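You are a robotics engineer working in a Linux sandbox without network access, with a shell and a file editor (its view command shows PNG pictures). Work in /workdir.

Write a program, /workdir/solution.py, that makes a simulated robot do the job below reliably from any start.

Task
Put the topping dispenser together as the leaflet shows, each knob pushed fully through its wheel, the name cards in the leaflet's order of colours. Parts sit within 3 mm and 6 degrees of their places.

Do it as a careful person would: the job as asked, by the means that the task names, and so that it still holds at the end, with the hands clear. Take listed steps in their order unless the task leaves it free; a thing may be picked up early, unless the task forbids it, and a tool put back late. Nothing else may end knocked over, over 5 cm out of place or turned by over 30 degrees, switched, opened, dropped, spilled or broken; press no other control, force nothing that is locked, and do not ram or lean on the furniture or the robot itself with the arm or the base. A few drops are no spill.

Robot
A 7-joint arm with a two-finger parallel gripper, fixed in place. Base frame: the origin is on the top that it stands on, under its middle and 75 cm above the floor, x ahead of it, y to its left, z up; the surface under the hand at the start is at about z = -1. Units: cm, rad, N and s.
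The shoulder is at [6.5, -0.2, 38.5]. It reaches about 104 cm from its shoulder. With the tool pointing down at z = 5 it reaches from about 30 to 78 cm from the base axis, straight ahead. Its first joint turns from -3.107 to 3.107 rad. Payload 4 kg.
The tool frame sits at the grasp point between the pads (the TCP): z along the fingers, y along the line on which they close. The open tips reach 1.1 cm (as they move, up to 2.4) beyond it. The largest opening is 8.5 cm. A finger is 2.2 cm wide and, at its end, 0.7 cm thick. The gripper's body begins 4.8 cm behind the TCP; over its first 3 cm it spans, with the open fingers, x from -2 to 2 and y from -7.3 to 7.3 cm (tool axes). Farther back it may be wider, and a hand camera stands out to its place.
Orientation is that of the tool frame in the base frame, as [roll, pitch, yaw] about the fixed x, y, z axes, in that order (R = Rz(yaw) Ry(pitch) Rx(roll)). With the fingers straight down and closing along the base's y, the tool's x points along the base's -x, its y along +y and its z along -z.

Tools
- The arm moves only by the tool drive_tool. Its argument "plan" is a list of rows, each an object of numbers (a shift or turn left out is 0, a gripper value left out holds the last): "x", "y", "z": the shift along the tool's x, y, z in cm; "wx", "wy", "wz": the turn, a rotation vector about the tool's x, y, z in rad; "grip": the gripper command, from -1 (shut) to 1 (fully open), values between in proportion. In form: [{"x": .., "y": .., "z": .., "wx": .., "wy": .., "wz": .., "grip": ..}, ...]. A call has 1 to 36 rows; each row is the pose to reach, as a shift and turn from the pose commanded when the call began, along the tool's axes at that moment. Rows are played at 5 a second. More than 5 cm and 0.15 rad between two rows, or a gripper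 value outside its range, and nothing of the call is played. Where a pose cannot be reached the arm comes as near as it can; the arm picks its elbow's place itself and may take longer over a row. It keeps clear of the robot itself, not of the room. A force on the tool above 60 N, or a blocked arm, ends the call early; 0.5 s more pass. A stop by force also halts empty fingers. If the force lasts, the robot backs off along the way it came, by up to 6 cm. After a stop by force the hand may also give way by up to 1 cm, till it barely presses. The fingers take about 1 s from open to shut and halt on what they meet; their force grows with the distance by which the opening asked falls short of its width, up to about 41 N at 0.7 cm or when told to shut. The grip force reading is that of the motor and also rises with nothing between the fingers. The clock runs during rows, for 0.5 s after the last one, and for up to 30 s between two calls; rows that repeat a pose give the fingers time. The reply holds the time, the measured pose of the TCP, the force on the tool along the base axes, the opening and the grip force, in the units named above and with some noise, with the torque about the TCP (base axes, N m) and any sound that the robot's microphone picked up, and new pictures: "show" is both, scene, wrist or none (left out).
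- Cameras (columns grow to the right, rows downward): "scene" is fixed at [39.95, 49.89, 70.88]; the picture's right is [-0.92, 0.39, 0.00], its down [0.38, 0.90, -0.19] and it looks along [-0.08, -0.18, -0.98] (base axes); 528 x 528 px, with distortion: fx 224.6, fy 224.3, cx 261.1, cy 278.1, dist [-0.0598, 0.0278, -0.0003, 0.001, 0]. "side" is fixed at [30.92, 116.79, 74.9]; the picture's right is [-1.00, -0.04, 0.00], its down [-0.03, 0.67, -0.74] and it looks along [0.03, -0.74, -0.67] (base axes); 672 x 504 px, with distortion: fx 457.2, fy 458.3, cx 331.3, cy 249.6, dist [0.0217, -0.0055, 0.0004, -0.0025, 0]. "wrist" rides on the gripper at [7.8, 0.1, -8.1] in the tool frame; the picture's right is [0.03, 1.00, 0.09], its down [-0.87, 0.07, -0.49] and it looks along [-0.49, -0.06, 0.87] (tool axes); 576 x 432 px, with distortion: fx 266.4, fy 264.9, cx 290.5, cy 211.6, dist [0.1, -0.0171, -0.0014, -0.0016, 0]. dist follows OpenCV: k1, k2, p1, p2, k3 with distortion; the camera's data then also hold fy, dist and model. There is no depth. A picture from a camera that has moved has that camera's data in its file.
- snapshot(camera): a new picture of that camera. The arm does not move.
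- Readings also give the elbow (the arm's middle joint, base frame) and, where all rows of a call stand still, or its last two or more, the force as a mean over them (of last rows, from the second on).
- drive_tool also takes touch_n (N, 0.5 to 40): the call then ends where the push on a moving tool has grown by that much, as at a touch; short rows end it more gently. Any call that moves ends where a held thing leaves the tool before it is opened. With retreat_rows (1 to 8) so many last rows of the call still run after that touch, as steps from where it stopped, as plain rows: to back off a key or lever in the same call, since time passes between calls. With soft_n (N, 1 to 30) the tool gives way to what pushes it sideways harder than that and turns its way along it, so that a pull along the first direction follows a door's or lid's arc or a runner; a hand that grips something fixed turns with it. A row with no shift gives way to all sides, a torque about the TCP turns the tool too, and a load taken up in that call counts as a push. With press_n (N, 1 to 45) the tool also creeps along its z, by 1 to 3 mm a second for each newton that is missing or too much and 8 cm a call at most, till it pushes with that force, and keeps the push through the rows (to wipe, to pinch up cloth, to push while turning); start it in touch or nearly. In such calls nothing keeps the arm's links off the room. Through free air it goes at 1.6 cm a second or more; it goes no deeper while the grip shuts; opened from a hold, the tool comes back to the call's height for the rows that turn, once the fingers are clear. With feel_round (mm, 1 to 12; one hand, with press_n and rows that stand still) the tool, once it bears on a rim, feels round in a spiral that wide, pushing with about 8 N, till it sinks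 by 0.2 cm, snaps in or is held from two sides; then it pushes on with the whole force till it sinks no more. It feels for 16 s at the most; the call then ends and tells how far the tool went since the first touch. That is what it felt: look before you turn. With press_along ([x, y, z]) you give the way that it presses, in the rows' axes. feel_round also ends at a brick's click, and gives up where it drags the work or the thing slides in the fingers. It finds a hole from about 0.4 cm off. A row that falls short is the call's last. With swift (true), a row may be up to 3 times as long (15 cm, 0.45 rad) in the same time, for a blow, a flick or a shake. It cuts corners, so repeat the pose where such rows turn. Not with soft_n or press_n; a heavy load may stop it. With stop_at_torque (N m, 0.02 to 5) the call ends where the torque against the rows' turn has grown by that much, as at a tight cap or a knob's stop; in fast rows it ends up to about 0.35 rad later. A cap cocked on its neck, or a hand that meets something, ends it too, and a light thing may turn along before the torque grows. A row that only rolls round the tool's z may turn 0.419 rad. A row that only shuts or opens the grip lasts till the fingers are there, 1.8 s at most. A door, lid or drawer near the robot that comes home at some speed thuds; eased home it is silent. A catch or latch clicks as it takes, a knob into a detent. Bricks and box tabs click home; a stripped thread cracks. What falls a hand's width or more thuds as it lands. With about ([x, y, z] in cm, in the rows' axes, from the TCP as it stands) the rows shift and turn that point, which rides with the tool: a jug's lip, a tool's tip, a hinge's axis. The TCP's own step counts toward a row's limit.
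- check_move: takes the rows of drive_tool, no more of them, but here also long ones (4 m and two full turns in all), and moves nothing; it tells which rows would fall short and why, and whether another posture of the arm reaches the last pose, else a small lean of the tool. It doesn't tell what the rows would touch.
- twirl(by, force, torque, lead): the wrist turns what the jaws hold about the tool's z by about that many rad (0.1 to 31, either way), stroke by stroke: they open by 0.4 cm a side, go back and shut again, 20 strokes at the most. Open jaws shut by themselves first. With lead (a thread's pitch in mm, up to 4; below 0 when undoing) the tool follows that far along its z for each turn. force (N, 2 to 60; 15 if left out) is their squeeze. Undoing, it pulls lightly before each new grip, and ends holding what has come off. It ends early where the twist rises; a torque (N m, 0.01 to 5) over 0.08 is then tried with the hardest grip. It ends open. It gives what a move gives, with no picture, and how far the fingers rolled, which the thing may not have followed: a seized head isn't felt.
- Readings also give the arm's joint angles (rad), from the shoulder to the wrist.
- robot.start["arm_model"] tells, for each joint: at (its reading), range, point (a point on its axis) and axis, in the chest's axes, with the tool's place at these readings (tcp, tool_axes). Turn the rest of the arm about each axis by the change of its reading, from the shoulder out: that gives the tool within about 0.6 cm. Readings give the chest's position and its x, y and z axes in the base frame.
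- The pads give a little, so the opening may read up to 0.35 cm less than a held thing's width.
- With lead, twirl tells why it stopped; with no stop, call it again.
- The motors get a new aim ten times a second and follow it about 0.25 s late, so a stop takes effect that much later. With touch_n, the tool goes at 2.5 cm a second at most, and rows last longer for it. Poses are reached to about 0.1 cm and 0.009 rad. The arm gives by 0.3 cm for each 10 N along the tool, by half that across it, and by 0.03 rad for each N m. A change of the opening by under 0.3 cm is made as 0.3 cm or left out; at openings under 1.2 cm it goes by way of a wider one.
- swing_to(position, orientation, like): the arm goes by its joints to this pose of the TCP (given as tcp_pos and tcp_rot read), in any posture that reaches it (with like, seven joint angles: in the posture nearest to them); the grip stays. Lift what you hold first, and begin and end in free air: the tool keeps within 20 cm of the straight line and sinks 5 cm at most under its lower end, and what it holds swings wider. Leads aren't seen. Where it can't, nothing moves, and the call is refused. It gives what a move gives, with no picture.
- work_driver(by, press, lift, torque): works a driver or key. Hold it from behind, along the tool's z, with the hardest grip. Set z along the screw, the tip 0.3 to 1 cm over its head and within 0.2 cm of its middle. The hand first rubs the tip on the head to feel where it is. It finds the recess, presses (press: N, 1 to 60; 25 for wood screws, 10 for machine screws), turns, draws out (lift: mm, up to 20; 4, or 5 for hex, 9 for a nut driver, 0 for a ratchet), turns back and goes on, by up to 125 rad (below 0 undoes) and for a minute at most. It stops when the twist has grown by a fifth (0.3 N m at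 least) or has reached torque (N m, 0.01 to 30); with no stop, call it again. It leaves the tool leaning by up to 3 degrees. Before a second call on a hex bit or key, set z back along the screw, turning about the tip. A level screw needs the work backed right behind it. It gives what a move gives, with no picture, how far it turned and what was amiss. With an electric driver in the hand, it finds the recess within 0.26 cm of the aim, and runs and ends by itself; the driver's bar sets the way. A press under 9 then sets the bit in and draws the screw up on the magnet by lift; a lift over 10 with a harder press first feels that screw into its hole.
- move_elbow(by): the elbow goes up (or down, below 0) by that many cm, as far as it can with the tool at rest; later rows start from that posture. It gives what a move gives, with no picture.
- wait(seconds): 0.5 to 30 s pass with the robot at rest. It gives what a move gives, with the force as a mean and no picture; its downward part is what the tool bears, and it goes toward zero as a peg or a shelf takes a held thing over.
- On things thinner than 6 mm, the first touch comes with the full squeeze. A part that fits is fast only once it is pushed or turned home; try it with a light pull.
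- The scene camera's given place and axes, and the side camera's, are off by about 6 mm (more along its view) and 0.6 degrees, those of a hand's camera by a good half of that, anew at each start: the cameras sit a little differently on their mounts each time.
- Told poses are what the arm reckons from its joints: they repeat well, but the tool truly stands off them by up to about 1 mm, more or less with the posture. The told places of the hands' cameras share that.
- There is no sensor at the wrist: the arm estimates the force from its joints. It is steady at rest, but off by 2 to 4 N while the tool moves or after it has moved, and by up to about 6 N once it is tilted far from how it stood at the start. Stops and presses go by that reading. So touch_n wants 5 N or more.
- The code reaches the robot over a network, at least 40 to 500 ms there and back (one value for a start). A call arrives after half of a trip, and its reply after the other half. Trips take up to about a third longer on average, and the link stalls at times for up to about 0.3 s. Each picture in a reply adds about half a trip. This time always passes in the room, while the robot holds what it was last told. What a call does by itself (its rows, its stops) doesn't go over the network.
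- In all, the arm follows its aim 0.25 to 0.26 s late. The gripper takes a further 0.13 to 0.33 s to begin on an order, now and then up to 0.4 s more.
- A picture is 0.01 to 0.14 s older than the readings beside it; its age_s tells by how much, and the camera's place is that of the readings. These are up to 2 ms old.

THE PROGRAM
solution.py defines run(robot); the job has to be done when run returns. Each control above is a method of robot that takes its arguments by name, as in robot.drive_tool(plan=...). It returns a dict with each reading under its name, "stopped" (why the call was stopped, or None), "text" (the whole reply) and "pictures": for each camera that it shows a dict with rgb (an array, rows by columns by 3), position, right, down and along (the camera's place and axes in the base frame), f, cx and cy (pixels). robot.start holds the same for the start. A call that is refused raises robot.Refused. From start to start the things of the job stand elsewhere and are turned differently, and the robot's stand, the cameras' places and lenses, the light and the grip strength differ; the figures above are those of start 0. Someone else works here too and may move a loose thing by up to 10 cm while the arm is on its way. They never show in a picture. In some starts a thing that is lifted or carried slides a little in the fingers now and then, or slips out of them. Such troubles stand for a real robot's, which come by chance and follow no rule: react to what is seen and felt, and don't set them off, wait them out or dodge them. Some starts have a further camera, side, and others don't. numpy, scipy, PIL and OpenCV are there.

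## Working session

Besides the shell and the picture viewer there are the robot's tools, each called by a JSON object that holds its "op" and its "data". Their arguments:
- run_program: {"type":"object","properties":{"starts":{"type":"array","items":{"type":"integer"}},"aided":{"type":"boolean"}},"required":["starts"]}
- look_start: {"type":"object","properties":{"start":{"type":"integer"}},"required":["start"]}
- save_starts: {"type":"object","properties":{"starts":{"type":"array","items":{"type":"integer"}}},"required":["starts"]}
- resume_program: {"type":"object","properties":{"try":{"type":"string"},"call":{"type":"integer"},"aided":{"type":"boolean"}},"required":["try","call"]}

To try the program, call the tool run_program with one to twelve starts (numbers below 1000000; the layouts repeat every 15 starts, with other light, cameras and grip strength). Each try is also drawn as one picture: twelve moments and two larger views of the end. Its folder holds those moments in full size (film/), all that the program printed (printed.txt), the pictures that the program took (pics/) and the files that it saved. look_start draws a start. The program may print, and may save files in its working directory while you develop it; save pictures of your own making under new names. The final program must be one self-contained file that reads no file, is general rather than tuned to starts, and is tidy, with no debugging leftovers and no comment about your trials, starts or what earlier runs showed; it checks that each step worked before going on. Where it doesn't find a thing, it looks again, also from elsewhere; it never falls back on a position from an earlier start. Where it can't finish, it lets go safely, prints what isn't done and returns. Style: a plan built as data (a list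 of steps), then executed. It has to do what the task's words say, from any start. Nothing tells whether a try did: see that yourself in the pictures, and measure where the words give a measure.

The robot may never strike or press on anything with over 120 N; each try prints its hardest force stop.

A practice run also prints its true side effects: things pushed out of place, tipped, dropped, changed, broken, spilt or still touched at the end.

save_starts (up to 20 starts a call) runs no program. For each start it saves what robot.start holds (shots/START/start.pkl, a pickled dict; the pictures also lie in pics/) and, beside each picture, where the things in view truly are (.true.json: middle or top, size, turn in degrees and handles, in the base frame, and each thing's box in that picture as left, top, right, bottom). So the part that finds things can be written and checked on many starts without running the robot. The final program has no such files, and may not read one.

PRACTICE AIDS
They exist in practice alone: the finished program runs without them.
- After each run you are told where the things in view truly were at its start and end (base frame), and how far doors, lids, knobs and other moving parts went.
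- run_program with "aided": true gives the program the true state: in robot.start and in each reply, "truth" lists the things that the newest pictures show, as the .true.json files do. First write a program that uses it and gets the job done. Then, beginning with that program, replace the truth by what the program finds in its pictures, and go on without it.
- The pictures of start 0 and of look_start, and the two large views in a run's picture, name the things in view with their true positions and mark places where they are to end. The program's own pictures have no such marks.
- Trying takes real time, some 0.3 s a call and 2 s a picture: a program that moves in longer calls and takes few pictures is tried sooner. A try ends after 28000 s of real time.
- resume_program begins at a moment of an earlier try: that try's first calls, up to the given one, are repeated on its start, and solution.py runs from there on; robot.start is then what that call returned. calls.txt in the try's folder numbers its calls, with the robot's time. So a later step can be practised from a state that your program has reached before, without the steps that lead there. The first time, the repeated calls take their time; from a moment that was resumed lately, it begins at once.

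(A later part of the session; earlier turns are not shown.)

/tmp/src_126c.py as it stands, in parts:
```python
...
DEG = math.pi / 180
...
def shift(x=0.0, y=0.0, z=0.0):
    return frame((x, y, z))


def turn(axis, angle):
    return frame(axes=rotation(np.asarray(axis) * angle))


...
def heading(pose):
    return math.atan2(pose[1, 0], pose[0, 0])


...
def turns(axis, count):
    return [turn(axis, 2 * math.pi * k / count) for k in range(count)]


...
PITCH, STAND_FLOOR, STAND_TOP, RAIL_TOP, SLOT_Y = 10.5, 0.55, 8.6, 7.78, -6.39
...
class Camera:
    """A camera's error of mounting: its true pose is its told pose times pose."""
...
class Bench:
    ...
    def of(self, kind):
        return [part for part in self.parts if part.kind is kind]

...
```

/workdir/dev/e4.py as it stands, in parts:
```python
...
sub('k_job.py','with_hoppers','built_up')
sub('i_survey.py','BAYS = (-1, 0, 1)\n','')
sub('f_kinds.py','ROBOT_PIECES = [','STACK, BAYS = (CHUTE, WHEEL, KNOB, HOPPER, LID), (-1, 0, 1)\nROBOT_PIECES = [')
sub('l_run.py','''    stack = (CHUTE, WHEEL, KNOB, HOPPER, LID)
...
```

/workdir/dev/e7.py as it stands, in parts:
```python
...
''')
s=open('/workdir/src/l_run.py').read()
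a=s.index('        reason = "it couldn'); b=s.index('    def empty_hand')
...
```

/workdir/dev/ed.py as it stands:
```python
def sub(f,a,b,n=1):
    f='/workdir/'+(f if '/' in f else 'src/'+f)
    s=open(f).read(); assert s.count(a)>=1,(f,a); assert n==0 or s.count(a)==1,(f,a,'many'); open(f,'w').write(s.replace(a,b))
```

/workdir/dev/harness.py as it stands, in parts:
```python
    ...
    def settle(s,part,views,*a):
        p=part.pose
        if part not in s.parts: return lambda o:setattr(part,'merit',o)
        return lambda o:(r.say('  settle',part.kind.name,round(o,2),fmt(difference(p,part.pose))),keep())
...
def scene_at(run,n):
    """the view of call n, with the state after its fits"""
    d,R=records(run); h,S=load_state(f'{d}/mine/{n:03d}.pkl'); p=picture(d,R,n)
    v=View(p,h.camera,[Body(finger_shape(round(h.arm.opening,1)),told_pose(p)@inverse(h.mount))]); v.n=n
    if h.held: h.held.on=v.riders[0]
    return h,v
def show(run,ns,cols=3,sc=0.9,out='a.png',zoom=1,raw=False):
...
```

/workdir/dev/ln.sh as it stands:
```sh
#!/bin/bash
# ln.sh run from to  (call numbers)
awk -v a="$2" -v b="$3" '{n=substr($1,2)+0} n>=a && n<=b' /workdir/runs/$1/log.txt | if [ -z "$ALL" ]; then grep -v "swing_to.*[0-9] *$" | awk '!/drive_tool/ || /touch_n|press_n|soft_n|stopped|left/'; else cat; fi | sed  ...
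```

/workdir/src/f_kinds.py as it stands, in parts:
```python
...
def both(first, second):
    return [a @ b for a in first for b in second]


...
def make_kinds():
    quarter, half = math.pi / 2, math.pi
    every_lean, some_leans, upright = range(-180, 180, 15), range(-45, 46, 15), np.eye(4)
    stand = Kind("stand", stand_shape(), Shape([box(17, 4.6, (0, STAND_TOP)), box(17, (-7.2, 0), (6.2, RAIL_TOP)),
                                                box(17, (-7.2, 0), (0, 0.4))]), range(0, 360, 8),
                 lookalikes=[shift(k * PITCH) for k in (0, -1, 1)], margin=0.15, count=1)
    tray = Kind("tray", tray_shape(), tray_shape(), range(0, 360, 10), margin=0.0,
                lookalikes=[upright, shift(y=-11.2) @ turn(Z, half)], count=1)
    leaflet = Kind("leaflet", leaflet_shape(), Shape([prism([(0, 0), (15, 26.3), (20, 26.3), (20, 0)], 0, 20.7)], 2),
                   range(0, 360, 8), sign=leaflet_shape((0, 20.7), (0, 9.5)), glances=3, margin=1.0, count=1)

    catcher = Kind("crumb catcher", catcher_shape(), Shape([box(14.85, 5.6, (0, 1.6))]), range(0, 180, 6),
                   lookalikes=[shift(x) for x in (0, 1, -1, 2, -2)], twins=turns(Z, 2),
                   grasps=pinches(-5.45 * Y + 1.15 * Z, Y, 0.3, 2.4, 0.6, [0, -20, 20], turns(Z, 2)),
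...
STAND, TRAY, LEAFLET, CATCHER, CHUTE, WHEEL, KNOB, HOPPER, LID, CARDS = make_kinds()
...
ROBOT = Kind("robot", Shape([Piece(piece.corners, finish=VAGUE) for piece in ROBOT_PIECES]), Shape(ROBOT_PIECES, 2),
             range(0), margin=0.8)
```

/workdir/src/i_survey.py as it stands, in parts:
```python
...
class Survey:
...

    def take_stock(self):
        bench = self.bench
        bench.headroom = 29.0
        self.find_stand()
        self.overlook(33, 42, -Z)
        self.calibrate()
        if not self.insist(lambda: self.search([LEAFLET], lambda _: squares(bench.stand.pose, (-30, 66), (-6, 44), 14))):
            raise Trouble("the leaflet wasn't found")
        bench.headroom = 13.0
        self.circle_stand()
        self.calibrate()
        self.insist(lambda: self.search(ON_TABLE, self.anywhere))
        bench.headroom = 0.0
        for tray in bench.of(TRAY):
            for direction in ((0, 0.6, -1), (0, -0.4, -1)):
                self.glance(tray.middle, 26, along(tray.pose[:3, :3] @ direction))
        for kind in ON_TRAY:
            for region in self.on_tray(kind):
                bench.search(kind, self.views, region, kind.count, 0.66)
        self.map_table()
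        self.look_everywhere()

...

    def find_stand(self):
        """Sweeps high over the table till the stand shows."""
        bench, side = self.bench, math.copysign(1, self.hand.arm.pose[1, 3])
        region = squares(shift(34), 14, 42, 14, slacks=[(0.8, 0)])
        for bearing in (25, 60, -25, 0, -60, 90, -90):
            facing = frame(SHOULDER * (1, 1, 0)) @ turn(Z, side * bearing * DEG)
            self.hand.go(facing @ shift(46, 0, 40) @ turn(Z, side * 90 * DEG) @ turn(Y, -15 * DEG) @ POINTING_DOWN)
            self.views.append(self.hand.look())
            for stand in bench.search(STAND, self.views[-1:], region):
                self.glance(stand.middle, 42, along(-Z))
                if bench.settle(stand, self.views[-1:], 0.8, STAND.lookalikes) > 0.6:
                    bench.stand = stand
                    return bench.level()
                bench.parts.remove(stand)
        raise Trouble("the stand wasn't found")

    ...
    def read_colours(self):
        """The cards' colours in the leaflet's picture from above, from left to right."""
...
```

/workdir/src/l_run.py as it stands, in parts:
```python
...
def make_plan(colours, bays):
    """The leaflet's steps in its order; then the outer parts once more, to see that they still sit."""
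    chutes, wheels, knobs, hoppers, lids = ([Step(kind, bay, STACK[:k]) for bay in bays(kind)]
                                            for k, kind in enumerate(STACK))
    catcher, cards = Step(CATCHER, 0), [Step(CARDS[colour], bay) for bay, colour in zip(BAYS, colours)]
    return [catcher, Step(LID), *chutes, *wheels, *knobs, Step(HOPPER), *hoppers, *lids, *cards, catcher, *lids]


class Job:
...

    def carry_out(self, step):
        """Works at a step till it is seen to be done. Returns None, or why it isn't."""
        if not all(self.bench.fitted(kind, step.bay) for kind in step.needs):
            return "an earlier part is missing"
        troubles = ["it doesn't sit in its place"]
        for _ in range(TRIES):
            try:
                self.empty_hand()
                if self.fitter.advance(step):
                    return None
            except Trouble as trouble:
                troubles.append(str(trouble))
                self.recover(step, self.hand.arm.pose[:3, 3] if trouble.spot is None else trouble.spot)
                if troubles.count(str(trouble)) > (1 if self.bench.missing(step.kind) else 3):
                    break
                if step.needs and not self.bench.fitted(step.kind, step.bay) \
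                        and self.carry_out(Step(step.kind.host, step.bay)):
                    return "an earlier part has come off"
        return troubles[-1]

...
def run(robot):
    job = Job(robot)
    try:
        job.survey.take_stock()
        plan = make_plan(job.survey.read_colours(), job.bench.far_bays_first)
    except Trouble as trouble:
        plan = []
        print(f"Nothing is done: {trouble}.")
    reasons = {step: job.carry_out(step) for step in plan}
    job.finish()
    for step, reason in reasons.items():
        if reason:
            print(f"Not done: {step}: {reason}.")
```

```bash
cd /workdir; cat src/h_hand.py; cat src/k_job.py
```

```text
# ----------------------------------------------------------------------------------------------
# The hand: where it may go, and what its camera sees
# ----------------------------------------------------------------------------------------------

SIGHT = rotation(-15 * DEG * Y) @ Z  # between the fingertips and the top of the picture, in the tool frame
LEANS = [np.eye(4)] + [turn(rotation(Z * way * DEG) @ X, lean * DEG)
                       for lean in (15, 30, 45) for way in range(0, 360, 45)]
ATTITUDES = both(turns(Z, 16), [POINTING_DOWN @ lean for lean in LEANS])


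def within_reach(pose):
    """The pose, drawn in or pushed out as far as the arm needs."""
    out = pose[:3, 3] - WRIST_TO_TCP * pose[:3, 2] - SHOULDER
    radius = math.hypot(*out[:2])
    least, most = (math.sqrt(max(stretch ** 2 - out[2] ** 2, 16.0 ** 2)) for stretch in (27.0, 72.0))
    return moved(pose, out * (1, 1, 0) * (clamp(radius, least, most) / radius - 1))


class Hand:
    ROOMY, SAG = 1.5, 1.4

    def __init__(self, robot, bench):
        self.arm, self.bench, self.camera = Arm(robot), bench, Camera()
        self.mount = inverse(self.arm.pose) @ told_pose(robot.start["pictures"]["wrist"])
        self.held = None

    def gap(self, pose, room, sag=0.0):
        """The room round the hand and what it holds, if that has slid down by sag."""
        gap, held = room.hand_gap(pose, self.arm.opening), self.held
        return gap if held is None else room.gap(moved(pose, -sag * Z) @ held.pose, held.kind.hull, gap)

    def roomy(self, pose, room):
        return self.gap(pose, room, self.SAG) > self.ROOMY - 0.2

    def lowest(self, pose):
        """The height of the lowest point of the hand and what it holds."""
        corners = [hand_shape(round(self.arm.opening, 1)).corners]
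        if self.held is not None:
            corners.append(apply(self.held.pose, self.held.kind.hull.corners))
        return apply(pose, np.vstack(corners))[:, 2].min()

    def open_ways(self, pose, offsets, room):
        """The poses at some offsets that a straight way leads to, the roomy ways first."""
        for need in np.unique(np.minimum(self.gap(pose, room), (self.ROOMY, 0.4)))[::-1] - 0.2:
            for end in (within_reach(moved(pose, offset)) for offset in offsets):
                if strain(joints_for(end)) < math.inf and all(self.gap(between, room) > need
                                                              for between in steps_between(pose, end, 2)):
                    yield end

    def exits(self, pose, height, room, count):
        """Up to count roomy poses at a height that are reached upwards, backwards, or slanting.

        What has just been picked up goes away from the table's edge as it rises.
        """
        rise = height - pose[2, 3]
        if rise < 1:
            return [pose]
        ways = np.vstack([Z, 0.3 * Z - pose[:3, 2], np.c_[polygon(0.45, 8), np.ones(8)]])
        if self.held and pose is self.arm.pose and self.lowest(pose) < self.bench.table + 4:
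            ways = np.vstack([Z + self.bench.inland(pose[:3, 3]) / max(rise, 10), ways])
        ends = self.open_ways(pose, ways / ways[:, 2:] * rise, room)
        return list(itertools.islice((end for end in ends if self.roomy(end, room)), count))

    def crossing(self, start, joints, goal, bow):
        """Poses on the way to a goal. The joints move evenly, but what is held goes in a line or a bow if it can."""
        arc = [pose for pose, _ in sweep(start, joints, goal)]
        chord, shares = goal[:3, 3] - start[:3, 3], np.linspace(0, 1, len(arc) + 1)[1:, None]
        points = start[:3, 3] + shares * chord + 2 * bow * np.sqrt(shares * (1 - shares)) * unit(np.cross(Z, chord))
        line = [within_reach(frame(point, pose[:3, :3])) for point, pose in zip(points, arc)]
        postures = [joints_for(pose) for pose in line]
        smooth = max(map(strain, postures)) < math.inf and np.abs(np.diff([joints, *postures], axis=0)).max() < 1.5
        return (line if self.held and smooth and (not bow or self.bench.under(points)) else arc)[:-1] + [goal]

    def corners(self, start, goal, room):
        """The lowest clear way up, across and down between two poses: its first corner and its crossing."""
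        now, least = self.arm.joints, min(self.ROOMY, self.gap(start, room), self.gap(goal, room))
        ways = itertools.product((0, 8, 13, 18, 22, 27, 32, 37, 44), (0, 5, -5, 10, -10) if self.held else (0,))
        exits = functools.cache(lambda z: [self.exits(pose, z, room, 1 + 2 * (z > 40)) for pose in (start, goal)])
        for height, bow in sorted(ways, key=lambda way: max(way[0], goal[2, 3] * bool(way[1])) + 1.1 * abs(way[1])):
            for up, down in itertools.product(*exits(height)):
                across = self.crossing(up, now if up is start else now + wrapped(joints_for(up) - now), down, bow)
                if len(across) < 3:
                    clear = all(self.gap(pose, room) > least - 0.2 for pose in across)
                else:
                    clear = (min(map(self.lowest, across)) > self.bench.clutter_height(across) + 0.7
                             and all(self.roomy(pose, room) for pose in across))
                if clear:
                    return up, across
        return None

    def route(self, goal):
        """The next corner and the crossing of a clear way to a pose. Under an overhang it leads aside first."""
        room = self.bench.room()
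        corners = self.corners(self.arm.pose, goal, room)
        if corners:
            return corners
        for aside in self.open_ways(self.arm.pose, np.c_[polygon(4.5, 8), np.zeros(8)], room):
            if self.corners(aside, goal, room):
                return aside, None
        raise Trouble("there is no clear way for the hand")

    def go(self, goal, before_descent=None):
        arm = self.arm
        up, across = self.route(goal)
        while up is not arm.pose and arm.follow([up]):
            up, across = self.route(goal)
        arrived = up is arm.pose and arm.cross(across)
        if arrived and across[-1] is not goal:
            if before_descent:
                before_descent()
            high = [pose for pose in steps_between(across[-1], goal, 1) if self.lowest(pose) > self.bench.table + 13]
            arrived = arm.follow(high[-1:], 3) and arm.follow([goal], 3, 1, touch_n=15)
        if not arrived:
            raise Trouble(f"the arm didn't get there ({arm.stopped or 'out of reach'})")

    def look(self):
        picture = self.arm.robot.snapshot(camera="wrist")["pictures"]["wrist"]
        riders = [Body(finger_shape(round(self.arm.opening, 1)), told_pose(picture) @ inverse(self.mount))]
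        if self.held is not None:
            self.held.on = riders[0]
            riders.append(self.held)
        return View(picture, self.camera, riders)

    def look_at(self, target, distance, dislike):
        """Looks at a point from the free pose that is least disliked."""
        room, now, options = self.bench.room(), self.arm.joints, []
        for attitude in ATTITUDES:
            pose = moved(attitude, target - attitude[:3, :3] @ (self.mount[:3, 3] + distance * SIGHT))
            joints = joints_for(pose)
            if strain(joints) < math.inf:
                options.append((dislike(pose) + 0.3 * strain(joints) + 0.1 * np.abs(joints - now).max(), pose))
        for _, pose in sorted(options, key=lambda option: option[0]):
            if self.gap(pose, room) > self.ROOMY:
                self.go(pose)
                return self.look()
        raise Trouble("the camera can't be brought into place")


def along(direction):
    """Dislikes poses by how far their line of sight is from a direction."""
    return lambda pose: np.linalg.norm(pose[:3, :3] @ SIGHT - unit(np.array(direction, float)))


def unlike(earlier, direction=(0, 0, 0)):
    """Dislikes poses by how like they are to one of some earlier ones, and by how far they look off a direction."""
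    def contrast(pose, other):
        change = pose - other
        return np.linalg.norm(change[2, :3]) + 0.5 * np.linalg.norm(change[:2, 0]) + np.linalg.norm(change[:2, 2])

    return lambda pose: 3 * along(direction)(pose) - min((contrast(pose, other) for other in earlier), default=0)

# ----------------------------------------------------------------------------------------------
# Fitting one part
# ----------------------------------------------------------------------------------------------

@dataclass(frozen=True)
class Step:
    kind: Kind
    bay: int = None  # without a bay, the parts of the kind are only laid within reach
    needs: tuple = ()  # the kinds that have to be in its bay before it

    def __str__(self):
        return self.kind.name + {None: "s within reach", -1: " (left)", 0: " (middle)", 1: " (right)"}[self.bay]


PROBES = [(0.3, 0), (0.9, 0), (0, 0), (-0.8, 0), (0.6, 1), (0.6, -1), (1.6, 0), (-0.4, 1), (-0.4, -1), (-1.5, 0)]
STROKES = np.tile([1, 1, 0, -1, -1, 0], 4) / 3, np.tile([1, 2, 3, 2, 1, 0, -1, -2, -3, -2, -1, 0], 2) / 3  # short, full
HEIGHTS = [0.15, 0.3, -0.15, 0.45, 0, 0.2, -0.3, 0.35, 0.1]  # at which a knob's tip is tried on its wheel
HOLE_PLAY = 0.12  # of a knob in its chute
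NEARLY_HOME = 1.1  # from there on, a finger beside a knob's collar would meet the chute
FROM_THE_FRONT = [(0, 1, -0.8), (1, 1, -0.8), (-1, 1, -0.8)]
FROM_ABOVE = [(0.7, 0.1, -1), (-0.7, 0.1, -1), (0, 0.1, -1)]


def shortfalls(kind):
    """How a part may stand off its seat: offsets, each with its spread in cm and degrees. The first is none."""
    out, hole = kind.outward, shift(y=KNOB_SHOULDER)
    offsets = [(frame(short * out), cm, degrees) for short, cm, degrees in ((0, 0.08, 1), (0.4, 0.25, 4), (0.9, 0.3, 5))]
    if kind.pushes:
        offsets += [(frame(short * out), 0.4, 2) for short in np.arange(1.7, 8.5, 0.9)]
    if kind is KNOB:
        offsets += [(hole @ turn(X, droop * DEG) @ inverse(hole) @ frame(short * out), 0.3, 4)
                    for short in np.arange(1.6, 5.3, 0.7) for droop in (0, 12, 24)]
    return offsets


class Fitter:
    def __init__(self, hand):
        self.hand, self.arm, self.bench = hand, hand.arm, hand.bench
        self.origins = {}  # where parts lay before they were taken

    def advance(self, step):
        """Does the next thing that a step needs. True once it is seen to be done."""
        if step.bay is None:
            return self.free_up(step.kind)
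        part = self.bench.fitted(step.kind, step.bay) or self.adopt(step)
        if part is None:
            self.fetch(step)
        elif not self.inspect(step, part):
            self.bench.parts.remove(part)
            raise Trouble("it doesn't show in its place")
        elif self.bench.seated(part):
            return True
        elif step.kind.twist:
            self.push_on(step, part)
        elif step.kind.pushes:
            self.push_home(step, part)
        else:
            self.release(part)
            raise Trouble("it doesn't sit in its place")
        return False

    def adopt(self, step):
        """Takes a loose part as put in, if it lies so that a push will bring it home."""
        for part in self.bench.loose(step.kind) if step.kind.pushes else ():
            seat = self.bench.seat(step.kind, step.bay)
            x, y, z, _, _, yaw = difference(seat, part.place @ nearest_twin(step.kind, part.place, seat))
            if abs(x) < 0.8 and -8 < y < 1 and abs(z) < 0.7 and abs(yaw) < 8 * DEG:
                self.bench.parts.remove(part)
                self.bench.add(part, step.bay)
                return part
        return None

    def fetch(self, step):
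        """Takes a part and puts it in, or lays it down so that it can be."""
        if step.kind is CATCHER:  # in the hand it will hide the stand
            stand = self.bench.stand
            self.see_stand([self.hand.look_at(stand.middle, 24, along(stand.pose[:3, :3] @ FROM_THE_FRONT[0]))])
        loose, target = self.bench.loose(step.kind), self.target(step)
        if not loose:
            raise Trouble("it wasn't found")
        in_the_way = [part for part in loose if part.corners[:, 2].min() > self.bench.table + 5]
        transfer = in_the_way and Chooser(self.bench, in_the_way).towards(target) \
            or Chooser(self.bench, loose).towards(target)
        if transfer is None:
            raise Trouble("no grasp brings it there", (in_the_way or loose)[0].middle)
        self.take(transfer)
        if not transfer.target.final:
            return self.lay_down(transfer.target.pose @ transfer.twin)
        self.put_in(step, transfer)

    def put_in(self, step, transfer):
        self.bring(step, transfer.twin, transfer.grasp)
        (self.work_in if step.kind.twist else self.insert)(step, transfer.twin)
        self.let_go(step)
        if step.kind.pushes:
            self.push_home(step, transfer.part)

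    def free_up(self, kind):
        """Lays down elsewhere a part that the arm couldn't reach past the hoppers. True if there is none."""
        def reachable(part):
            return Chooser(self.bench.built_up(), [part]).transfer(Target(part.place, 0.3 * Z))

        for part in self.bench.loose(kind):
            transfer = not reachable(part) and Chooser(self.bench, [part]).detour(reachable, kind.rests[:1])
            if transfer:
                self.take(transfer)
                self.lay_down(transfer.target.pose @ transfer.twin)
                return False
        return True

    def look_into(self, step, spot):
        """Sees whether a small part that was lost at a spot near its place has stayed in it, or part way in."""
        bench, kind = self.bench, step.kind
        if step.bay in BAYS and kind is not CATCHER and bench.missing(kind) and not bench.fitted(kind, step.bay):
            part = Part(kind, bench.seat(kind, step.bay))
            bench.add(part, step.bay)
            with contextlib.suppress(Trouble):
                if math.dist(spot[:2], part.middle[:2]) < 12 and self.inspect(step, part):
                    return
            bench.parts.remove(part)

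    def target(self, step):
        seat = self.bench.seat(step.kind, step.bay)
        return Target(seat @ frame(step.kind.short), seat[:3, :3] @ step.kind.way_in, twist=step.kind.twist)

    def tool_for(self, step, twin, standoff=None):
        """The tool pose that has the held part at its target, or free of its host by a standoff."""
        target = self.target(step)
        offset = 0 if standoff is None else target.offset(standoff)
        return moved(target.pose @ twin @ inverse(self.hand.held.pose), offset)

    @staticmethod
    def release(part):
        part.ride(None)
        part.bay = None

    # Seeing

    def see_held(self, view):
        """Finds how the held part sits between the fingers: much as before, or slid down and swung round."""
        def belief(aside, down, degrees):
            return Belief(part, (aside, 0.03, down), (0.4, degrees, 0.4), pads)

        part, before, others = self.hand.held, self.hand.held.pose, self.bench.parts
< truncated lines 297-329 >
....01), (0.15, 0.15, 1.5))
            agreement = refit(views, belief, self.bench.parts, 8)
            if agreement < self.bench.SURE:
                host.pose = belief.pose
        return agreement

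    def see_both(self, step):
        view = self.hand.look()
        self.see_held(view)
        return self.see_host([view], step)

    def see_wheel(self, views, wheel):
        """How well a fitted wheel shows, and how far it has spun on its axle."""
        outcomes = []
        for spin in range(-24, 25, 12):
            self.bench.reseat(wheel, (0, 0, 0, 0, spin * DEG, 0))
            outcomes.append((refit(views, Belief(wheel, (0.02, 0.1, 0.02), (0.5, 5, 0.5)), self.bench.parts), wheel.pose))
        agreement, wheel.pose = ranked(outcomes)[0]
        return agreement, wrapped(self.bench.off_seat(wheel)[4], 60 * DEG)

    def see_knob_and_chute(self, step):
        """Follows the held knob and its chute as they yield to a push.

        Returns how far the knob is short of its seat, by how many degrees the chute leans back,
        and by how many the knob points above the chute's axle.
        """
        bench, view, knob = self.bench, self.hand.look(), self.hand.held
        chute = bench.host(KNOB, step.bay)
        with contextlib.suppress(Trouble):
            self.see_stand([view])
        bench.reseat(chute, 0.7 * bench.off_seat(chute))
        for belief in (Belief(chute, (0.1, 0.1, 0.03), (3, 0.5, 1.5), chute.pose @ shift(0, 2.8, SPIGOT)),
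                       Belief(knob, (0.1, 0.005, 0.1), (2, 0.3, 1), shift(z=1.8))):
            if refit([view], belief, bench.parts) < 0.35:
                belief.thing.pose = belief.pose
        inside = inverse(bench.seat(KNOB, step.bay)) @ knob.place
        return -inside[1, 3], -bench.off_seat(chute)[3] / DEG, inside[2, 1] / DEG

    def measure(self, step, part, views):
        """How well a part that was put in shows, at its seat or on its way there."""
        bench, outcomes = self.bench, []
        self.see_host(views, step)
        spin = self.see_wheel(views, part)[1] if part.kind is WHEEL else bench.off_seat(part)[4] * (part.kind is KNOB)
        for k, (offset, cm, degrees) in enumerate(shortfalls(step.kind)):
            bench.reseat(part, difference(np.eye(4), offset @ turn(Y, spin)))
            belief = Belief(part, (cm, cm, cm / 2), degrees, part.pose @ frame(part.shape.middle))
            outcomes.append((refit(views, belief, bench.parts) - 0.04 * bool(k), part.pose))
        agreement, part.pose = ranked(outcomes)[0]
        return agreement

    def inspect(self, step, part):
        """Looks at a part that was put in, from two sides at least. False if it doesn't show at all."""
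        views, poses, start = [self.hand.look()], [self.arm.pose], part.pose
        for direction in FROM_ABOVE if step.kind is KNOB else FROM_THE_FRONT:
            part.pose = start
            views.append(self.hand.look_at(part.middle, 22, unlike(poses, self.bench.stand.pose[:3, :3] @ direction)))
            poses.append(self.arm.pose)
            seen = self.measure(step, part, views) > 0.4
            if seen and self.bench.seated(part):
                break
        return seen

    # Taking and letting go

    def grip(self, part, grasp):
        arm, hand, bench = self.arm, self.hand, self.bench
        arm.set_opening(grasp.opening)
        planned = part.place @ grasp.pose
        hand.go(backed(planned))
        agreement = bench.settle(part, [hand.look()], 0.015, wobble=0.3)
        tool = part.place @ grasp.pose
        cm, rad = apart(planned, tool)
        bench.parts.remove(part)
        if agreement < bench.SURE or cm > 0.7 or rad > 0.15:
            raise Trouble("it isn't where it was", part.middle)
        if arm.follow([backed(tool, HOVER - 1.5), tool], touch_n=9):
            arm.close_on(grasp.width, part.kind.squeeze)
        if not arm.holding:
            self.withdraw(grasp.opening)
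            raise Trouble("the fingers didn't close on it")
        part.pose, hand.held = inverse(nudged(grasp.pose, difference(tool, arm.pose) * (1, 0, 1, 0, 1, 0))), part

    def take(self, transfer):
        self.grip(transfer.part, transfer.grasp)
        if transfer.part.kind in (CATCHER, *ON_TRAY):
            self.origins = {transfer.part: [Target(self.arm.pose @ transfer.part.pose, 0.3 * Z, final=False)]}
        self.arm.follow([moved(self.arm.aim, LIFT * Z)], 0.8, rest=1)
        self.see_held(self.hand.look())

    def withdraw(self, opening):
        self.arm.set_opening(opening)
        self.arm.follow([backed(self.arm.aim, cm) for cm in (1, 2.5, HOVER)], 2.5, rest=1)

    def let_go(self, step=None):
        """Leaves the held part where it is: on the table, or as the part of a step."""
        part, self.hand.held = self.hand.held, None
        part.pose, part.on = self.arm.pose @ part.pose, None
        self.bench.add(part, step and step.bay)
        self.withdraw(self.arm.opening + 0.35 if step and step.kind.twist else release_opening(self.arm.opening))

    def lay_down(self, pose):
        tool = pose @ inverse(self.hand.held.pose)
        self.hand.go(moved(tool, STANDOFF * Z))
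        with contextlib.suppress(Trouble):
            self.see_held(self.hand.look())
        tool = pose @ inverse(self.hand.held.pose)
        self.arm.follow([moved(tool, 1.7 * Z), tool], 0.4, touch_n=8)
        self.let_go()

    def put_aside(self):
        """Puts the held part back, or on a free place of the table; failing that, down where it is."""
        part, room = self.hand.held, self.bench.room()
        here = Part(part.kind, self.arm.pose @ part.pose)
        places = (table_places(self.bench, here, rest) for rest in (*part.kind.rests, here.pose))
        for target in itertools.chain(self.origins.get(part, ()), *places):
            for twin in sorted(part.kind.twins, key=lambda twin: tilt(target.pose @ twin @ inverse(part.pose))):
                tool, offset = target.pose @ twin @ inverse(part.pose), target.offset(STANDOFF)
                if effort(tool, offset) < math.inf and crowding(tool, offset, self.arm.opening + 0.7, room) < math.inf:
                    return self.lay_down(target.pose @ twin)
        self.arm.follow([moved(self.arm.pose, (self.bench.table - self.hand.lowest(self.arm.pose)) * Z)], 0.4, touch_n=6)
        self.let_go()

    # Putting in

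    def bring(self, step, twin, grasp):
        """Carries the held part to just before its place, and lines it up there by sight."""
        def checked(standoff):
            tool = self.tool_for(step, twin, standoff)
            if effort(tool, 0) == math.inf or self.bench.room().hand_gap(tool, arm.opening) < -0.1 \
                    or difference(grasp.pose, inverse(hand.held.pose))[2] < -step.kind.slack:
                raise Trouble("it has slid too far in the fingers")
            return tool

        hand, arm = self.hand, self.arm
        hand.go(checked(STANDOFF), lambda: self.see_stand([hand.look()]))
        for _ in range(3):
            self.see_both(step)
            tool = checked(step.kind.standoff)
            cm, rad = apart(arm.pose, tool)
            if cm < 0.15 and rad < 0.02:
                break
            if not arm.follow([self.tool_for(step, twin, STANDOFF), tool], rest=1, touch_n=9):
                arm.follow([self.tool_for(step, twin, STANDOFF)], rest=1)
            arm.sync()

    def insert(self, step, twin):
        """Leads the part in; where it meets a rim, it looks again and tries a little to one side."""
        arm, inward = self.arm, -unit(self.target(step).way_out)
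        aside = unit(np.cross(inward, arm.pose[:3, 0]))
        for probe in 1.3 * step.kind.play * np.array(PROBES) @ (np.cross(inward, aside), aside):
            entry, end = (moved(self.tool_for(step, twin, standoff), probe) for standoff in (0.4, None))
            arm.follow([entry], 1, rest=1)
            arm.follow([end], 0.2, touch_n=8)
            if apart(arm.pose, end)[0] < 0.3:
                return
            arm.follow([entry, self.tool_for(step, twin, step.kind.standoff)], 0.5, rest=1)
            arm.sync()
            self.see_both(step)
        raise Trouble("it didn't go in")

    def work_in(self, step, twin):
        """Sets a knob's tip into the hole, sees that the chute hasn't given way to it, and drives it home."""
        for _ in range(3):
            before = self.target(step).pose
            self.arm.follow([self.tool_for(step, twin, -0.45)], 0.15, rest=1)
            if self.see_both(step) > self.bench.SURE and apart(before, self.target(step).pose)[0] < 0.2:
                return self.drive(step, twin, NEARLY_HOME)
            self.arm.follow([self.tool_for(step, twin, 0.8)], 0.15, rest=1)
            self.see_both(step)
            self.arm.follow([self.tool_for(step, twin, 0.5)], rest=1)
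        raise Trouble("its tip didn't find the hole")

    def drive(self, step, twin, until):
        """Pushes a knob through its tight wheel till it is short of its seat by until, or needs a new grip.

        It is turned to and fro so that a light push is enough; the arm's give tells the push. It bears down by as
        much as keeps the chute from tipping, and the hand follows it as it yields and creeps between the pads.
        At the very end the hand leans away, to keep off the chute.
        """
        def tool(angle, depth, dip, down=0.05):
            return (bench.stand.pose @ seat @ shift(0, depth + KNOB_HEAD, -down) @ turn(X, -dip * DEG)
                    @ shift(y=-KNOB_HEAD) @ turn(Y, angle) @ grasp)

        def reached():
            return difference(bench.stand.pose @ seat, arm.pose @ inverse(grasp))[1]

        def free(angle):
            pose = tool(angle, -1, 0)
            return strain(joints_for(pose)) < math.inf and room.hand_gap(pose, arm.opening) > 0

        arm, bench, room, knob = self.arm, self.bench, self.bench.room(), self.hand.held
        seat, grasp = inverse(bench.stand.pose) @ bench.seat(KNOB, step.bay), twin @ inverse(knob.pose)
        ends = [[0, *itertools.takewhile(free, np.linspace(0, side * KNOB.twist, 12)[1:])][-1] for side in (-1, 1)]
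        short, give, dip, sag, bearing, stalls, heights = -reached(), 0.0, 0.0, 0.0, 0.0, 0, iter(HEIGHTS)
        while stalls < len(HEIGHTS) and reached() < 0.8:
            depth, strokes = reached(), STROKES[int(short > 0.3 or stalls % 2)]
            gives = np.linspace(give, clamp(give + 0.35, 0.35, 0.6 + 0.02 * stalls), len(strokes))
            dips = np.linspace(dip, np.interp(short, (0.2, 0.33), (-2, sag + (0.5 if until else 3))), len(strokes))
            angles = np.interp(strokes, (-1, 0, 1), (ends[0], 0, ends[1]))
            arm.follow(map(tool, angles, depth + gives, dips, bearing + 0.4 * np.maximum(gives, 0)), rest=1)
            gain = reached() - depth
            give, dip = max(gives[-1] - gain, 0), dips[-1]
            short, lean, kink = self.see_knob_and_chute(step)
            head = apply(knob.pose, KNOB_HEAD * Y)
            if until:
                grasp = grasp @ frame((apply(inverse(grasp), KNOB_HEAD * Y) - head) * (1, 0, 1))
            if short < (3 if head[2] < 0.5 else until - 0.05) or short < 0.12 + 0.02 * stalls and gain < 0.1 < give - 0.3:
                break
            sag, bearing = clamp(sag + 0.5 * (kink - 2.5), 0, 5), 0.05 + clamp(0.1 * (lean - 1.5), 0, 0.3)
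            if short > 4.95 and (give > 0.28 or lean > 3):  # its tip has met the end of the wheel's hub
                give, bearing, stalls = -0.5, -next(heights), stalls + 1
            elif gain < 0.05:
                stalls += 1
                give = give if stalls % 3 else -0.1
            give = min(give, 0.2 if lean > 5 else math.inf)
        if short > 4.75:
            arm.follow([tool(0, reached() - 0.3, 0, 0), tool(0, -7, 0, 0)], 0.2, rest=1)
            raise Trouble("its tip didn't go into the wheel")
        relaxed = functools.partial(tool, depth=reached() + (0 if until else 0.1), dip=min(dip, 1))
        self.line_up_wheel(step, relaxed, ends, 0 if until else 4)

    def line_up_wheel(self, step, tool, ends, tries):
        """Turns the held knob till two vanes of its wheel stand equally high again."""
        wheel, angle = self.bench.fitted(WHEEL, step.bay), 0.0
        for _ in range(tries):
            self.arm.follow([tool(angle)], 0.2, rest=1)
            view = self.hand.look()
            with contextlib.suppress(Trouble):
                self.see_host([view], step)
            agreement, off = self.see_wheel([view], wheel)
            if agreement < self.bench.SURE or abs(off) < 2.5 * DEG:
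                break
            angle = clamp(angle - off, *ends)
        self.arm.follow([tool(angle - clamp(angle, -4 * DEG, 4 * DEG))])

    def push_on(self, step, knob):
        """Takes hold of a knob that is part way in, and droops, and drives it further."""
        bench, seat = self.bench, self.bench.seat(KNOB, step.bay)
        x, y, z = apply(inverse(seat) @ knob.place, KNOB_HEAD * Y)
        short, overhang = KNOB_HEAD - y, KNOB_SHOULDER - y
        slope = max((-z - HOLE_PLAY) / overhang, 0.06)
        grasps, until = (KNOB.grasps, NEARLY_HOME) if short > 2 else (KNOB.last_grasps, 0)
        self.release(knob)
        knob.pose = seat @ shift(x, y, -HOLE_PLAY - slope * overhang) @ turn(X, slope) @ shift(y=-KNOB_HEAD)
        transfer = Chooser(bench.without([bench.host(KNOB, step.bay)]), [knob], grasps).transfer(self.target(step))
        if transfer is None:
            bench.parts.remove(knob)
            raise Trouble("it can't be driven further")
        opening = clamp(transfer.grasp.width + short, transfer.grasp.width + 0.4, transfer.grasp.opening)
        self.grip(knob, replace(transfer.grasp, opening=opening))
        self.arm.follow([seat @ shift(0, -short, -HOLE_PLAY) @ transfer.twin @ inverse(knob.pose)], 0.2, rest=1)
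        self.drive(step, transfer.twin, until)
        self.let_go(step)

    def push_home(self, step, part):
        """Pushes a part the rest of the way with the shut fingers."""
        arm, room, seat = self.arm, self.bench.room(part), self.bench.seat(step.kind, step.bay)
        arm.set_opening(0)
        back = seat[:3, 1] * (min(step.kind.short[1], self.bench.off_seat(part)[1]) - 1.0)
        poke = min(step.kind.pushes, key=lambda poke: effort(seat @ poke, back) + crowding(seat @ poke, back, 0, room)
                   + 0.05 * np.abs(joints_for(seat @ poke) - arm.joints).max())
        self.hand.go(backed(moved(seat @ poke, back), 3))
        self.see_stand([self.hand.look()])
        seat = self.bench.seat(step.kind, step.bay)
        arm.follow([moved(seat @ poke, back)], touch_n=9)
        arm.follow([seat @ shift(y=0.08) @ poke], 0.25, touch_n=9)
        self.bench.reseat(part, difference(seat, arm.pose @ inverse(poke)) * (0, 1, 0, 0, 0, 0))
        clear = moved(arm.pose, -seat[:3, 1])
        arm.follow([clear, backed(clear, 5)], 2.5, rest=1)
```

```bash
cp -r /workdir/src /tmp/src_bak12; cd /workdir/dev; python - <<'E'
from ed import sub
sub('f_kinds.py',"lookalikes=[shift(k * PITCH) for k in (0, -1, 1)], margin=0.15, count=1)","lookalikes=both([shift(k * PITCH) for k in (0, -1, 1)], turns(Z, 2)), margin=0.15, count=1)")
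sub('i_survey.py','''    def take_stock(self):
        bench = self.bench
        bench.headroom = 29.0
        self.find_stand()
''','''    def take_stock(self, veer):
        """Finds everything afresh. The first views are veered by some degrees."""
        bench = self.bench
        bench.parts, bench.headroom, self.hand.camera, self.views = bench.of(ROBOT), 29.0, Camera(), []
        self.find_stand(veer)
''')
sub('i_survey.py','''    def find_stand(self):''','''    def find_stand(self, veer):''')
sub('i_survey.py','''turn(Z, side * bearing * DEG)''','''turn(Z, side * (bearing + veer) * DEG)''')
sub('l_run.py','''    def carry_out(self, step):''','''    def prepare(self):
        """Looks round and reads the leaflet, once more from elsewhere if need be. Returns the plan."""
        for veer in (0, 14, -14):
            try:
                self.survey.take_stock(veer)
                return make_plan(self.survey.read_colours(), self.bench.far_bays_first)
            except Trouble as trouble:
                reason = str(trouble)
        print(f"Nothing is done: {reason}.")
        return []

    def carry_out(self, step):''')
sub('l_run.py','''    try:
        job.survey.take_stock()
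        plan = make_plan(job.survey.read_colours(), job.bench.far_bays_first)
    except Trouble as trouble:
        plan = []
        print(f"Nothing is done: {trouble}.")
''','''    plan = job.prepare()
''')
E
python - <<'E'
from harness import *
h,v=scene_at('046_start56',6)
B=h.bench; st=B.of(STAND)[0]; p0=st.pose
print(B.settle(st,[v],0.8,STAND.lookalikes),st.middle,heading(st.pose)/DEG)
E
sed -n '/def see_held/,/def see_both/p' ../src/k_job.py; cat mk.py
```

```text
0.90049907705374 [ 29.054 -22.471   2.123] 27.492516851127693
    def see_held(self, view):
        """Finds how the held part sits between the fingers: much as before, or slid down and swung round."""
        def belief(aside, down, degrees):
            return Belief(part, (aside, 0.03, down), (0.4, degrees, 0.4), pads)

        part, before, others = self.hand.held, self.hand.held.pose, self.bench.parts
        sinking = unit(-view.riders[0].pose[2, :3] * (1, 0, 1))
        pads = frame(1.3 * Z, np.c_[np.cross(Y, sinking), Y, sinking])
        slid, guesses = belief(0.1, 0.3, 10), []
        outcomes = [(refit([view], belief(0.08, 0.015, 2), others, 10), part.pose)]
        if outcomes[0][0] < 0.6 or apart(inverse(before), inverse(part.pose))[0] > 0.08:
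            for swing, slide in itertools.product(range(-24, 25, 6), (0.1, 0.7)):
                part.pose = pads @ shift(z=slide) @ turn(Y, swing * DEG) @ inverse(pads) @ before
                guesses.append((seek([view], belief(0.2, 0.3, 3), others, 24), part.pose))
            for _, part.pose in ranked(guesses)[:4]:
                seek([view], belief(0.1, 0.15, 2), others, 10)
                outcomes.append((fit([(view, part)], [slid], others) - 0.06, part.pose))
        agreement, part.pose = ranked(outcomes)[0]
        if agreement < 0.3:
            part.pose = before
            raise Trouble("it can't be made out between the fingers")
        return agreement

    def see_stand(self, views):
        bench, stand, before = self.bench, self.bench.stand, self.bench.stand.pose
        stand.pose = frame((*before[:2, 3], bench.table)) @ turn(Z, heading(before))
        agreement = refit(views, Belief(stand, (0.2, 0.2, 0.01), (0.05, 0.05, 0.7)), bench.parts)
        if agreement < 0.35:
            stand.pose = before
            if sum(len(Outline(view, stand, bench.parts).points) for view in views) > 100:
                raise Trouble("the stand isn't where it was", stand.middle)
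        return agreement

    def see_host(self, views, step):
        """Finds the stand, and the part on it that takes the step's."""
        agreement, host = self.see_stand(views), self.bench.host(step.kind, step.bay)
        if host is not self.bench.stand:
            self.bench.snug(host)
            belief = Belief(host, (0.1, 0.1, 0.01), (0.15, 0.15, 1.5))
            agreement = refit(views, belief, self.bench.parts, 8)
            if agreement < self.bench.SURE:
                host.pose = belief.pose
        return agreement

    def see_both(self, step):
"""mk.py [final] : self-contained solution, instrumented unless final"""
import sys,glob,re
src=''.join(open(f).read() for f in sorted(glob.glob('/workdir/src/*.py')))
def cut(f,name):
    s=open('/workdir/dev/'+f).read(); m=re.search(r'^(def|class) '+name+r'\b.*?(?=^\S)',s+'\nX',re.S|re.M) ; a=m.start(); b=re.search(r'^\S',s[a+1:].split('\n',1)[1]+'\nX',re.M).start()
    return s[a:s.index('\n',a)+1+b]
if 'final' not in sys.argv:
    src+='\nimport os,pickle,time,traceback\nnp.set_printoptions(precision=3,suppress=True,linewidth=170)\n'+cut('lib.py','Proxy')+''.join(cut('harness.py',n) for n in ('fmt','save_state','instrument','impatient'))+'''
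_run=run
def run(robot):
  global r
  r=Proxy(robot); r.colours=None; instrument(r); impatient(r)
  try: _run(r)
  except Exception as e:
    r.say(traceback.format_exc()); print(repr(e))
'''
if 'drop' in sys.argv: src+=open('/workdir/dev/drop.py').read()
open('/workdir/solution.py','w').write(src)
```

```bash
cd /workdir; dev/ln.sh 046_start38 590 700 | grep -v "^\[[0-9]* swing_to"
```

```text
[591 3 t15 [51.28 21.17 8.15] F [-0.8, 1.6, -0.3] w 6.44 23.9 
[592 held 0.77 0 0 0 / 0 -0.2 -0.1
[593 9 t8 [51.28 21.19 5.15] F [-1.4, 1.1, -0.1] w 6.44 23.3 
[595 take hopper [51.3 21.2 4.1] tilt 50 w 0.3
[600 3 t15 [48.71 37.48 9.24] F [-1.0, 0.9, 1.4] w 2.64 0 
[601 settle hopper 0.79 0.04 0.02 0.06 / 0 0.3 -0.1
[602 3 t9 [50.69 32.69 4.72] F [-2.7, 2.6, 0.1] w 2.64 0 
[605 held 0.65 -0.07 0 0.24 / -0.1 0.7 0.0
[610 stand 0.89 0.02 -0.02 0 / 0 0.0 -0.1
[612 2 t15 [32.48 16.92 27.32] F [-1.1, 0.1, -1.3] w 0.26 21.7 
[613 held 0.56 0.05 0.02 0.59 / 0.4 0.5 -0.3
[613 stand 0.87 -0.02 -0.03 0 / 0 0 -0.0
[613 host 0.81 -0.04 -0.01 0 / 0 0 -0.1
[614 3 t9 [32.7 16.55 27.78] F [-2.7, 0.9, -4.7] w 0.26 21.9 
[615 held 0.53 -0.08 0.03 0.47 / -0.1 0.4 0.7
[615 stand 0.88 -0.01 0.02 0 / 0 0 0.0
[615 host 0.8 0.02 -0.01 0 / 0 0 0.0
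[616 3 t9 [32.83 16.22 28.06] F [-2.6, 0.4, -4.5] w 0.26 21.5 
[617 held 0.58 -0.05 0.03 0.05 / 0.2 0.6 -0.1
[617 stand 0.89 0.01 0 0 / 0 0 0.0
[617 host 0.82 -0.01 -0.01 0 / 0 0 -0.2
[617 insert tilt 42 [32.94 16.17 24.38]
[619 6 t8 [32.87 16.17 24.39] F [-2.6, 0.3, 0.1] w 0.26 20.9 
[619 inserted hopper (left) probes 1 [0.02 0.06 0.01]
[625 stand 0.89 0.03 0.01 0 / 0 0 -0.0
[625 host 0.55 0.02 0.02 0 / 0 0.0 0.4
[625 measure hopper (left) 0.38 -0.53 0.06 0.31 / 0.5 0.2 2.4
[627 stand 0.85 0.02 0 0 / 0 0 -0.0
[627 host 0.58 -0.02 0.02 0 / 0 0.0 0.4
[627 measure hopper (left) 0.41 0.30 0.02 0.45 / -0.1 -5.8 0.6
[630 stand 0.85 0 0.01 0 / 0 0 -0.0
[630 host 0.56 -0.01 0 0 / 0 0.0 0.2
[630 measure hopper (left) 0.43 0.30 0.01 0.43 / -0.2 -5.2 1.1
[630 TROUBLE in advance it doesn't sit in its place
[630 look_again [31.6 23.3 29.4]
[634 2 t15 [36.57 21.32 24.25] F [-1.1, 2.2, 2.4] w 1.29 0.1 
[639 2 t15 [44.38 11.8 18.02] F [-3.1, 0.7, -1.1] w 1.29 0.1 
[644 2 t15 [33.75 30.31 23.73] F [-1.6, 1.2, 1.6] w 1.29 0 
[649 2 t15 [36.63 21.39 24.28] F [-1.9, 1.1, -0.4] w 1.29 0 
[650 settle lid 0.61 0.08 -0.02 0.01 / 0.2 0 -0.9
[650 settle stand 0.83 -0.01 -0.01 0 / -0.1 0 0.1
[650 STEP 16 chute (left) 04:33:39
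[655 2 t15 [36.27 21.24 19.77] F [-1.2, 1.6, 3.3] w 1.29 0 
[656 stand 0.88 -0.02 0.03 0 / 0.1 0 -0.1
[656 measure chute (left) 0.45 0.04 -0.02 0 / 0.1 0 -0.1
[656 take hopper [28.3 16.2 13.2] tilt 5 w 0.3
[660 settle hopper 0.59 -0.75 0.02 0.06 / 0.1 -0.5 -0.9
[660 TROUBLE in grip it isn't where it was
[663 stand 0.86 0 0 0 / 0 0 -0.0
[663 host 0.52 -0.06 -0.04 0 / 0 0.0 1.0
[663 measure hopper (left) 0.47 0.76 0.08 0.48 / -0.3 -5.5 0.3
[665 stand 0.85 0.02 -0.01 0 / 0 0 -0.0
[665 host 0.49 0.07 0.01 0 / 0 0.0 -0.8
[665 measure hopper (left) 0.42 0.46 0.09 0.44 / -0.4 -5.0 1.6
[669 2 t15 [33.05 23.22 28.83] F [-2.5, 2.5, 3.0] w 2.61 0.1 
[670 stand 0.84 0.01 0 0 / 0 0 0.0
[670 host 0.49 0 0 0 / 0 0.0 -0.3
[670 measure hopper (left) 0.4 0.34 0.08 0.41 / -0.4 -4.2 2.4
[670 look_again [28.8 14.9 18.9]
[674 2 t15 [37.8 7.21 21.79] F [-2.6, 0.3, 0.1] w 2.61 0.1 
[681 2 t15 [36.87 24.68 21.43] F [0.2, 1.5, 0.4] w 2.61 0 
[686 2 t15 [33.34 4.42 22.04] F [0.1, 0.4, 0.4] w 2.61 0.1 
[691 stand 0.84 -0.03 0.02 0 / 0 0 -0.0
[691 host 0.42 0 0 0 / 0 0 -0.0
[691 measure hopper (left) 0.29 0.31 -0.03 0.44 / 0.1 -3.0 1.0
[694 stand 0.81 0.02 -0.02 0 / 0 0 -0.0
[694 host 0.45 0 0 0 / 0 0 0.0
[694 measure hopper (left) 0.34 0.43 0.01 0.45 / 0.1 -4.0 1.0
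[698 2 t15 [32.97 23.11 29.29] F [-1.0, 0.5, 2.6] w 2.61 0.1 
[699 stand 0.8 0.01 0.01 0 / 0 0 -0.0
[699 host 0.45 0 0 0 / 0 0 0.0
[699 measure hopper (left) 0.36 0.44 -0.03 0.47 / -0.3 -3.6 2.1
[699 TROUBLE in advance it doesn't show in its place
```

```bash
cd /workdir/dev; python - <<'E'
from harness import *
show('046_start38',[605,613,617,625,630,660],cols=3,sc=1.0)
E
ALL=1 ./ln.sh 046_start38 617 625
```

```text
[617 held 0.58 -0.05 0.03 0.05 / 0.2 0.6 -0.1
[617 stand 0.89 0.01 0 0 / 0 0 0.0
[617 host 0.82 -0.01 -0.01 0 / 0 0 -0.2
[617 insert tilt 42 [32.94 16.17 24.38]
[618 4 [32.9 16.23 25.46] F [-2.8, 1.3, -1.1] w 0.26 21.4 
[619 6 t8 [32.87 16.17 24.39] F [-2.6, 0.3, 0.1] w 0.26 20.9 
[619 inserted hopper (left) probes 1 [0.02 0.06 0.01]
[620 2 [32.88 16.17 24.4 ] F [-2.2, 0.0, 0.6] w 1.29 0 
[621 5 [34.77 11.87 29.63] F [-1.8, 2.6, -1.4] w 1.29 0 
[623 1 [34.77 11.86 32.03] F [-0.2, 0.9, -1.3] w 1.29 0.1 
[624 swing_to 0 [37.95 13.94 27.91] F [-4.2, 0.1, 1.7] w 1.29 0.1 
[625 stand 0.89 0.03 0.01 0 / 0 0 -0.0
[625 host 0.55 0.02 0.02 0 / 0 0.0 0.4
[625 measure hopper (left) 0.38 -0.53 0.06 0.31 / 0.5 0.2 2.4
```

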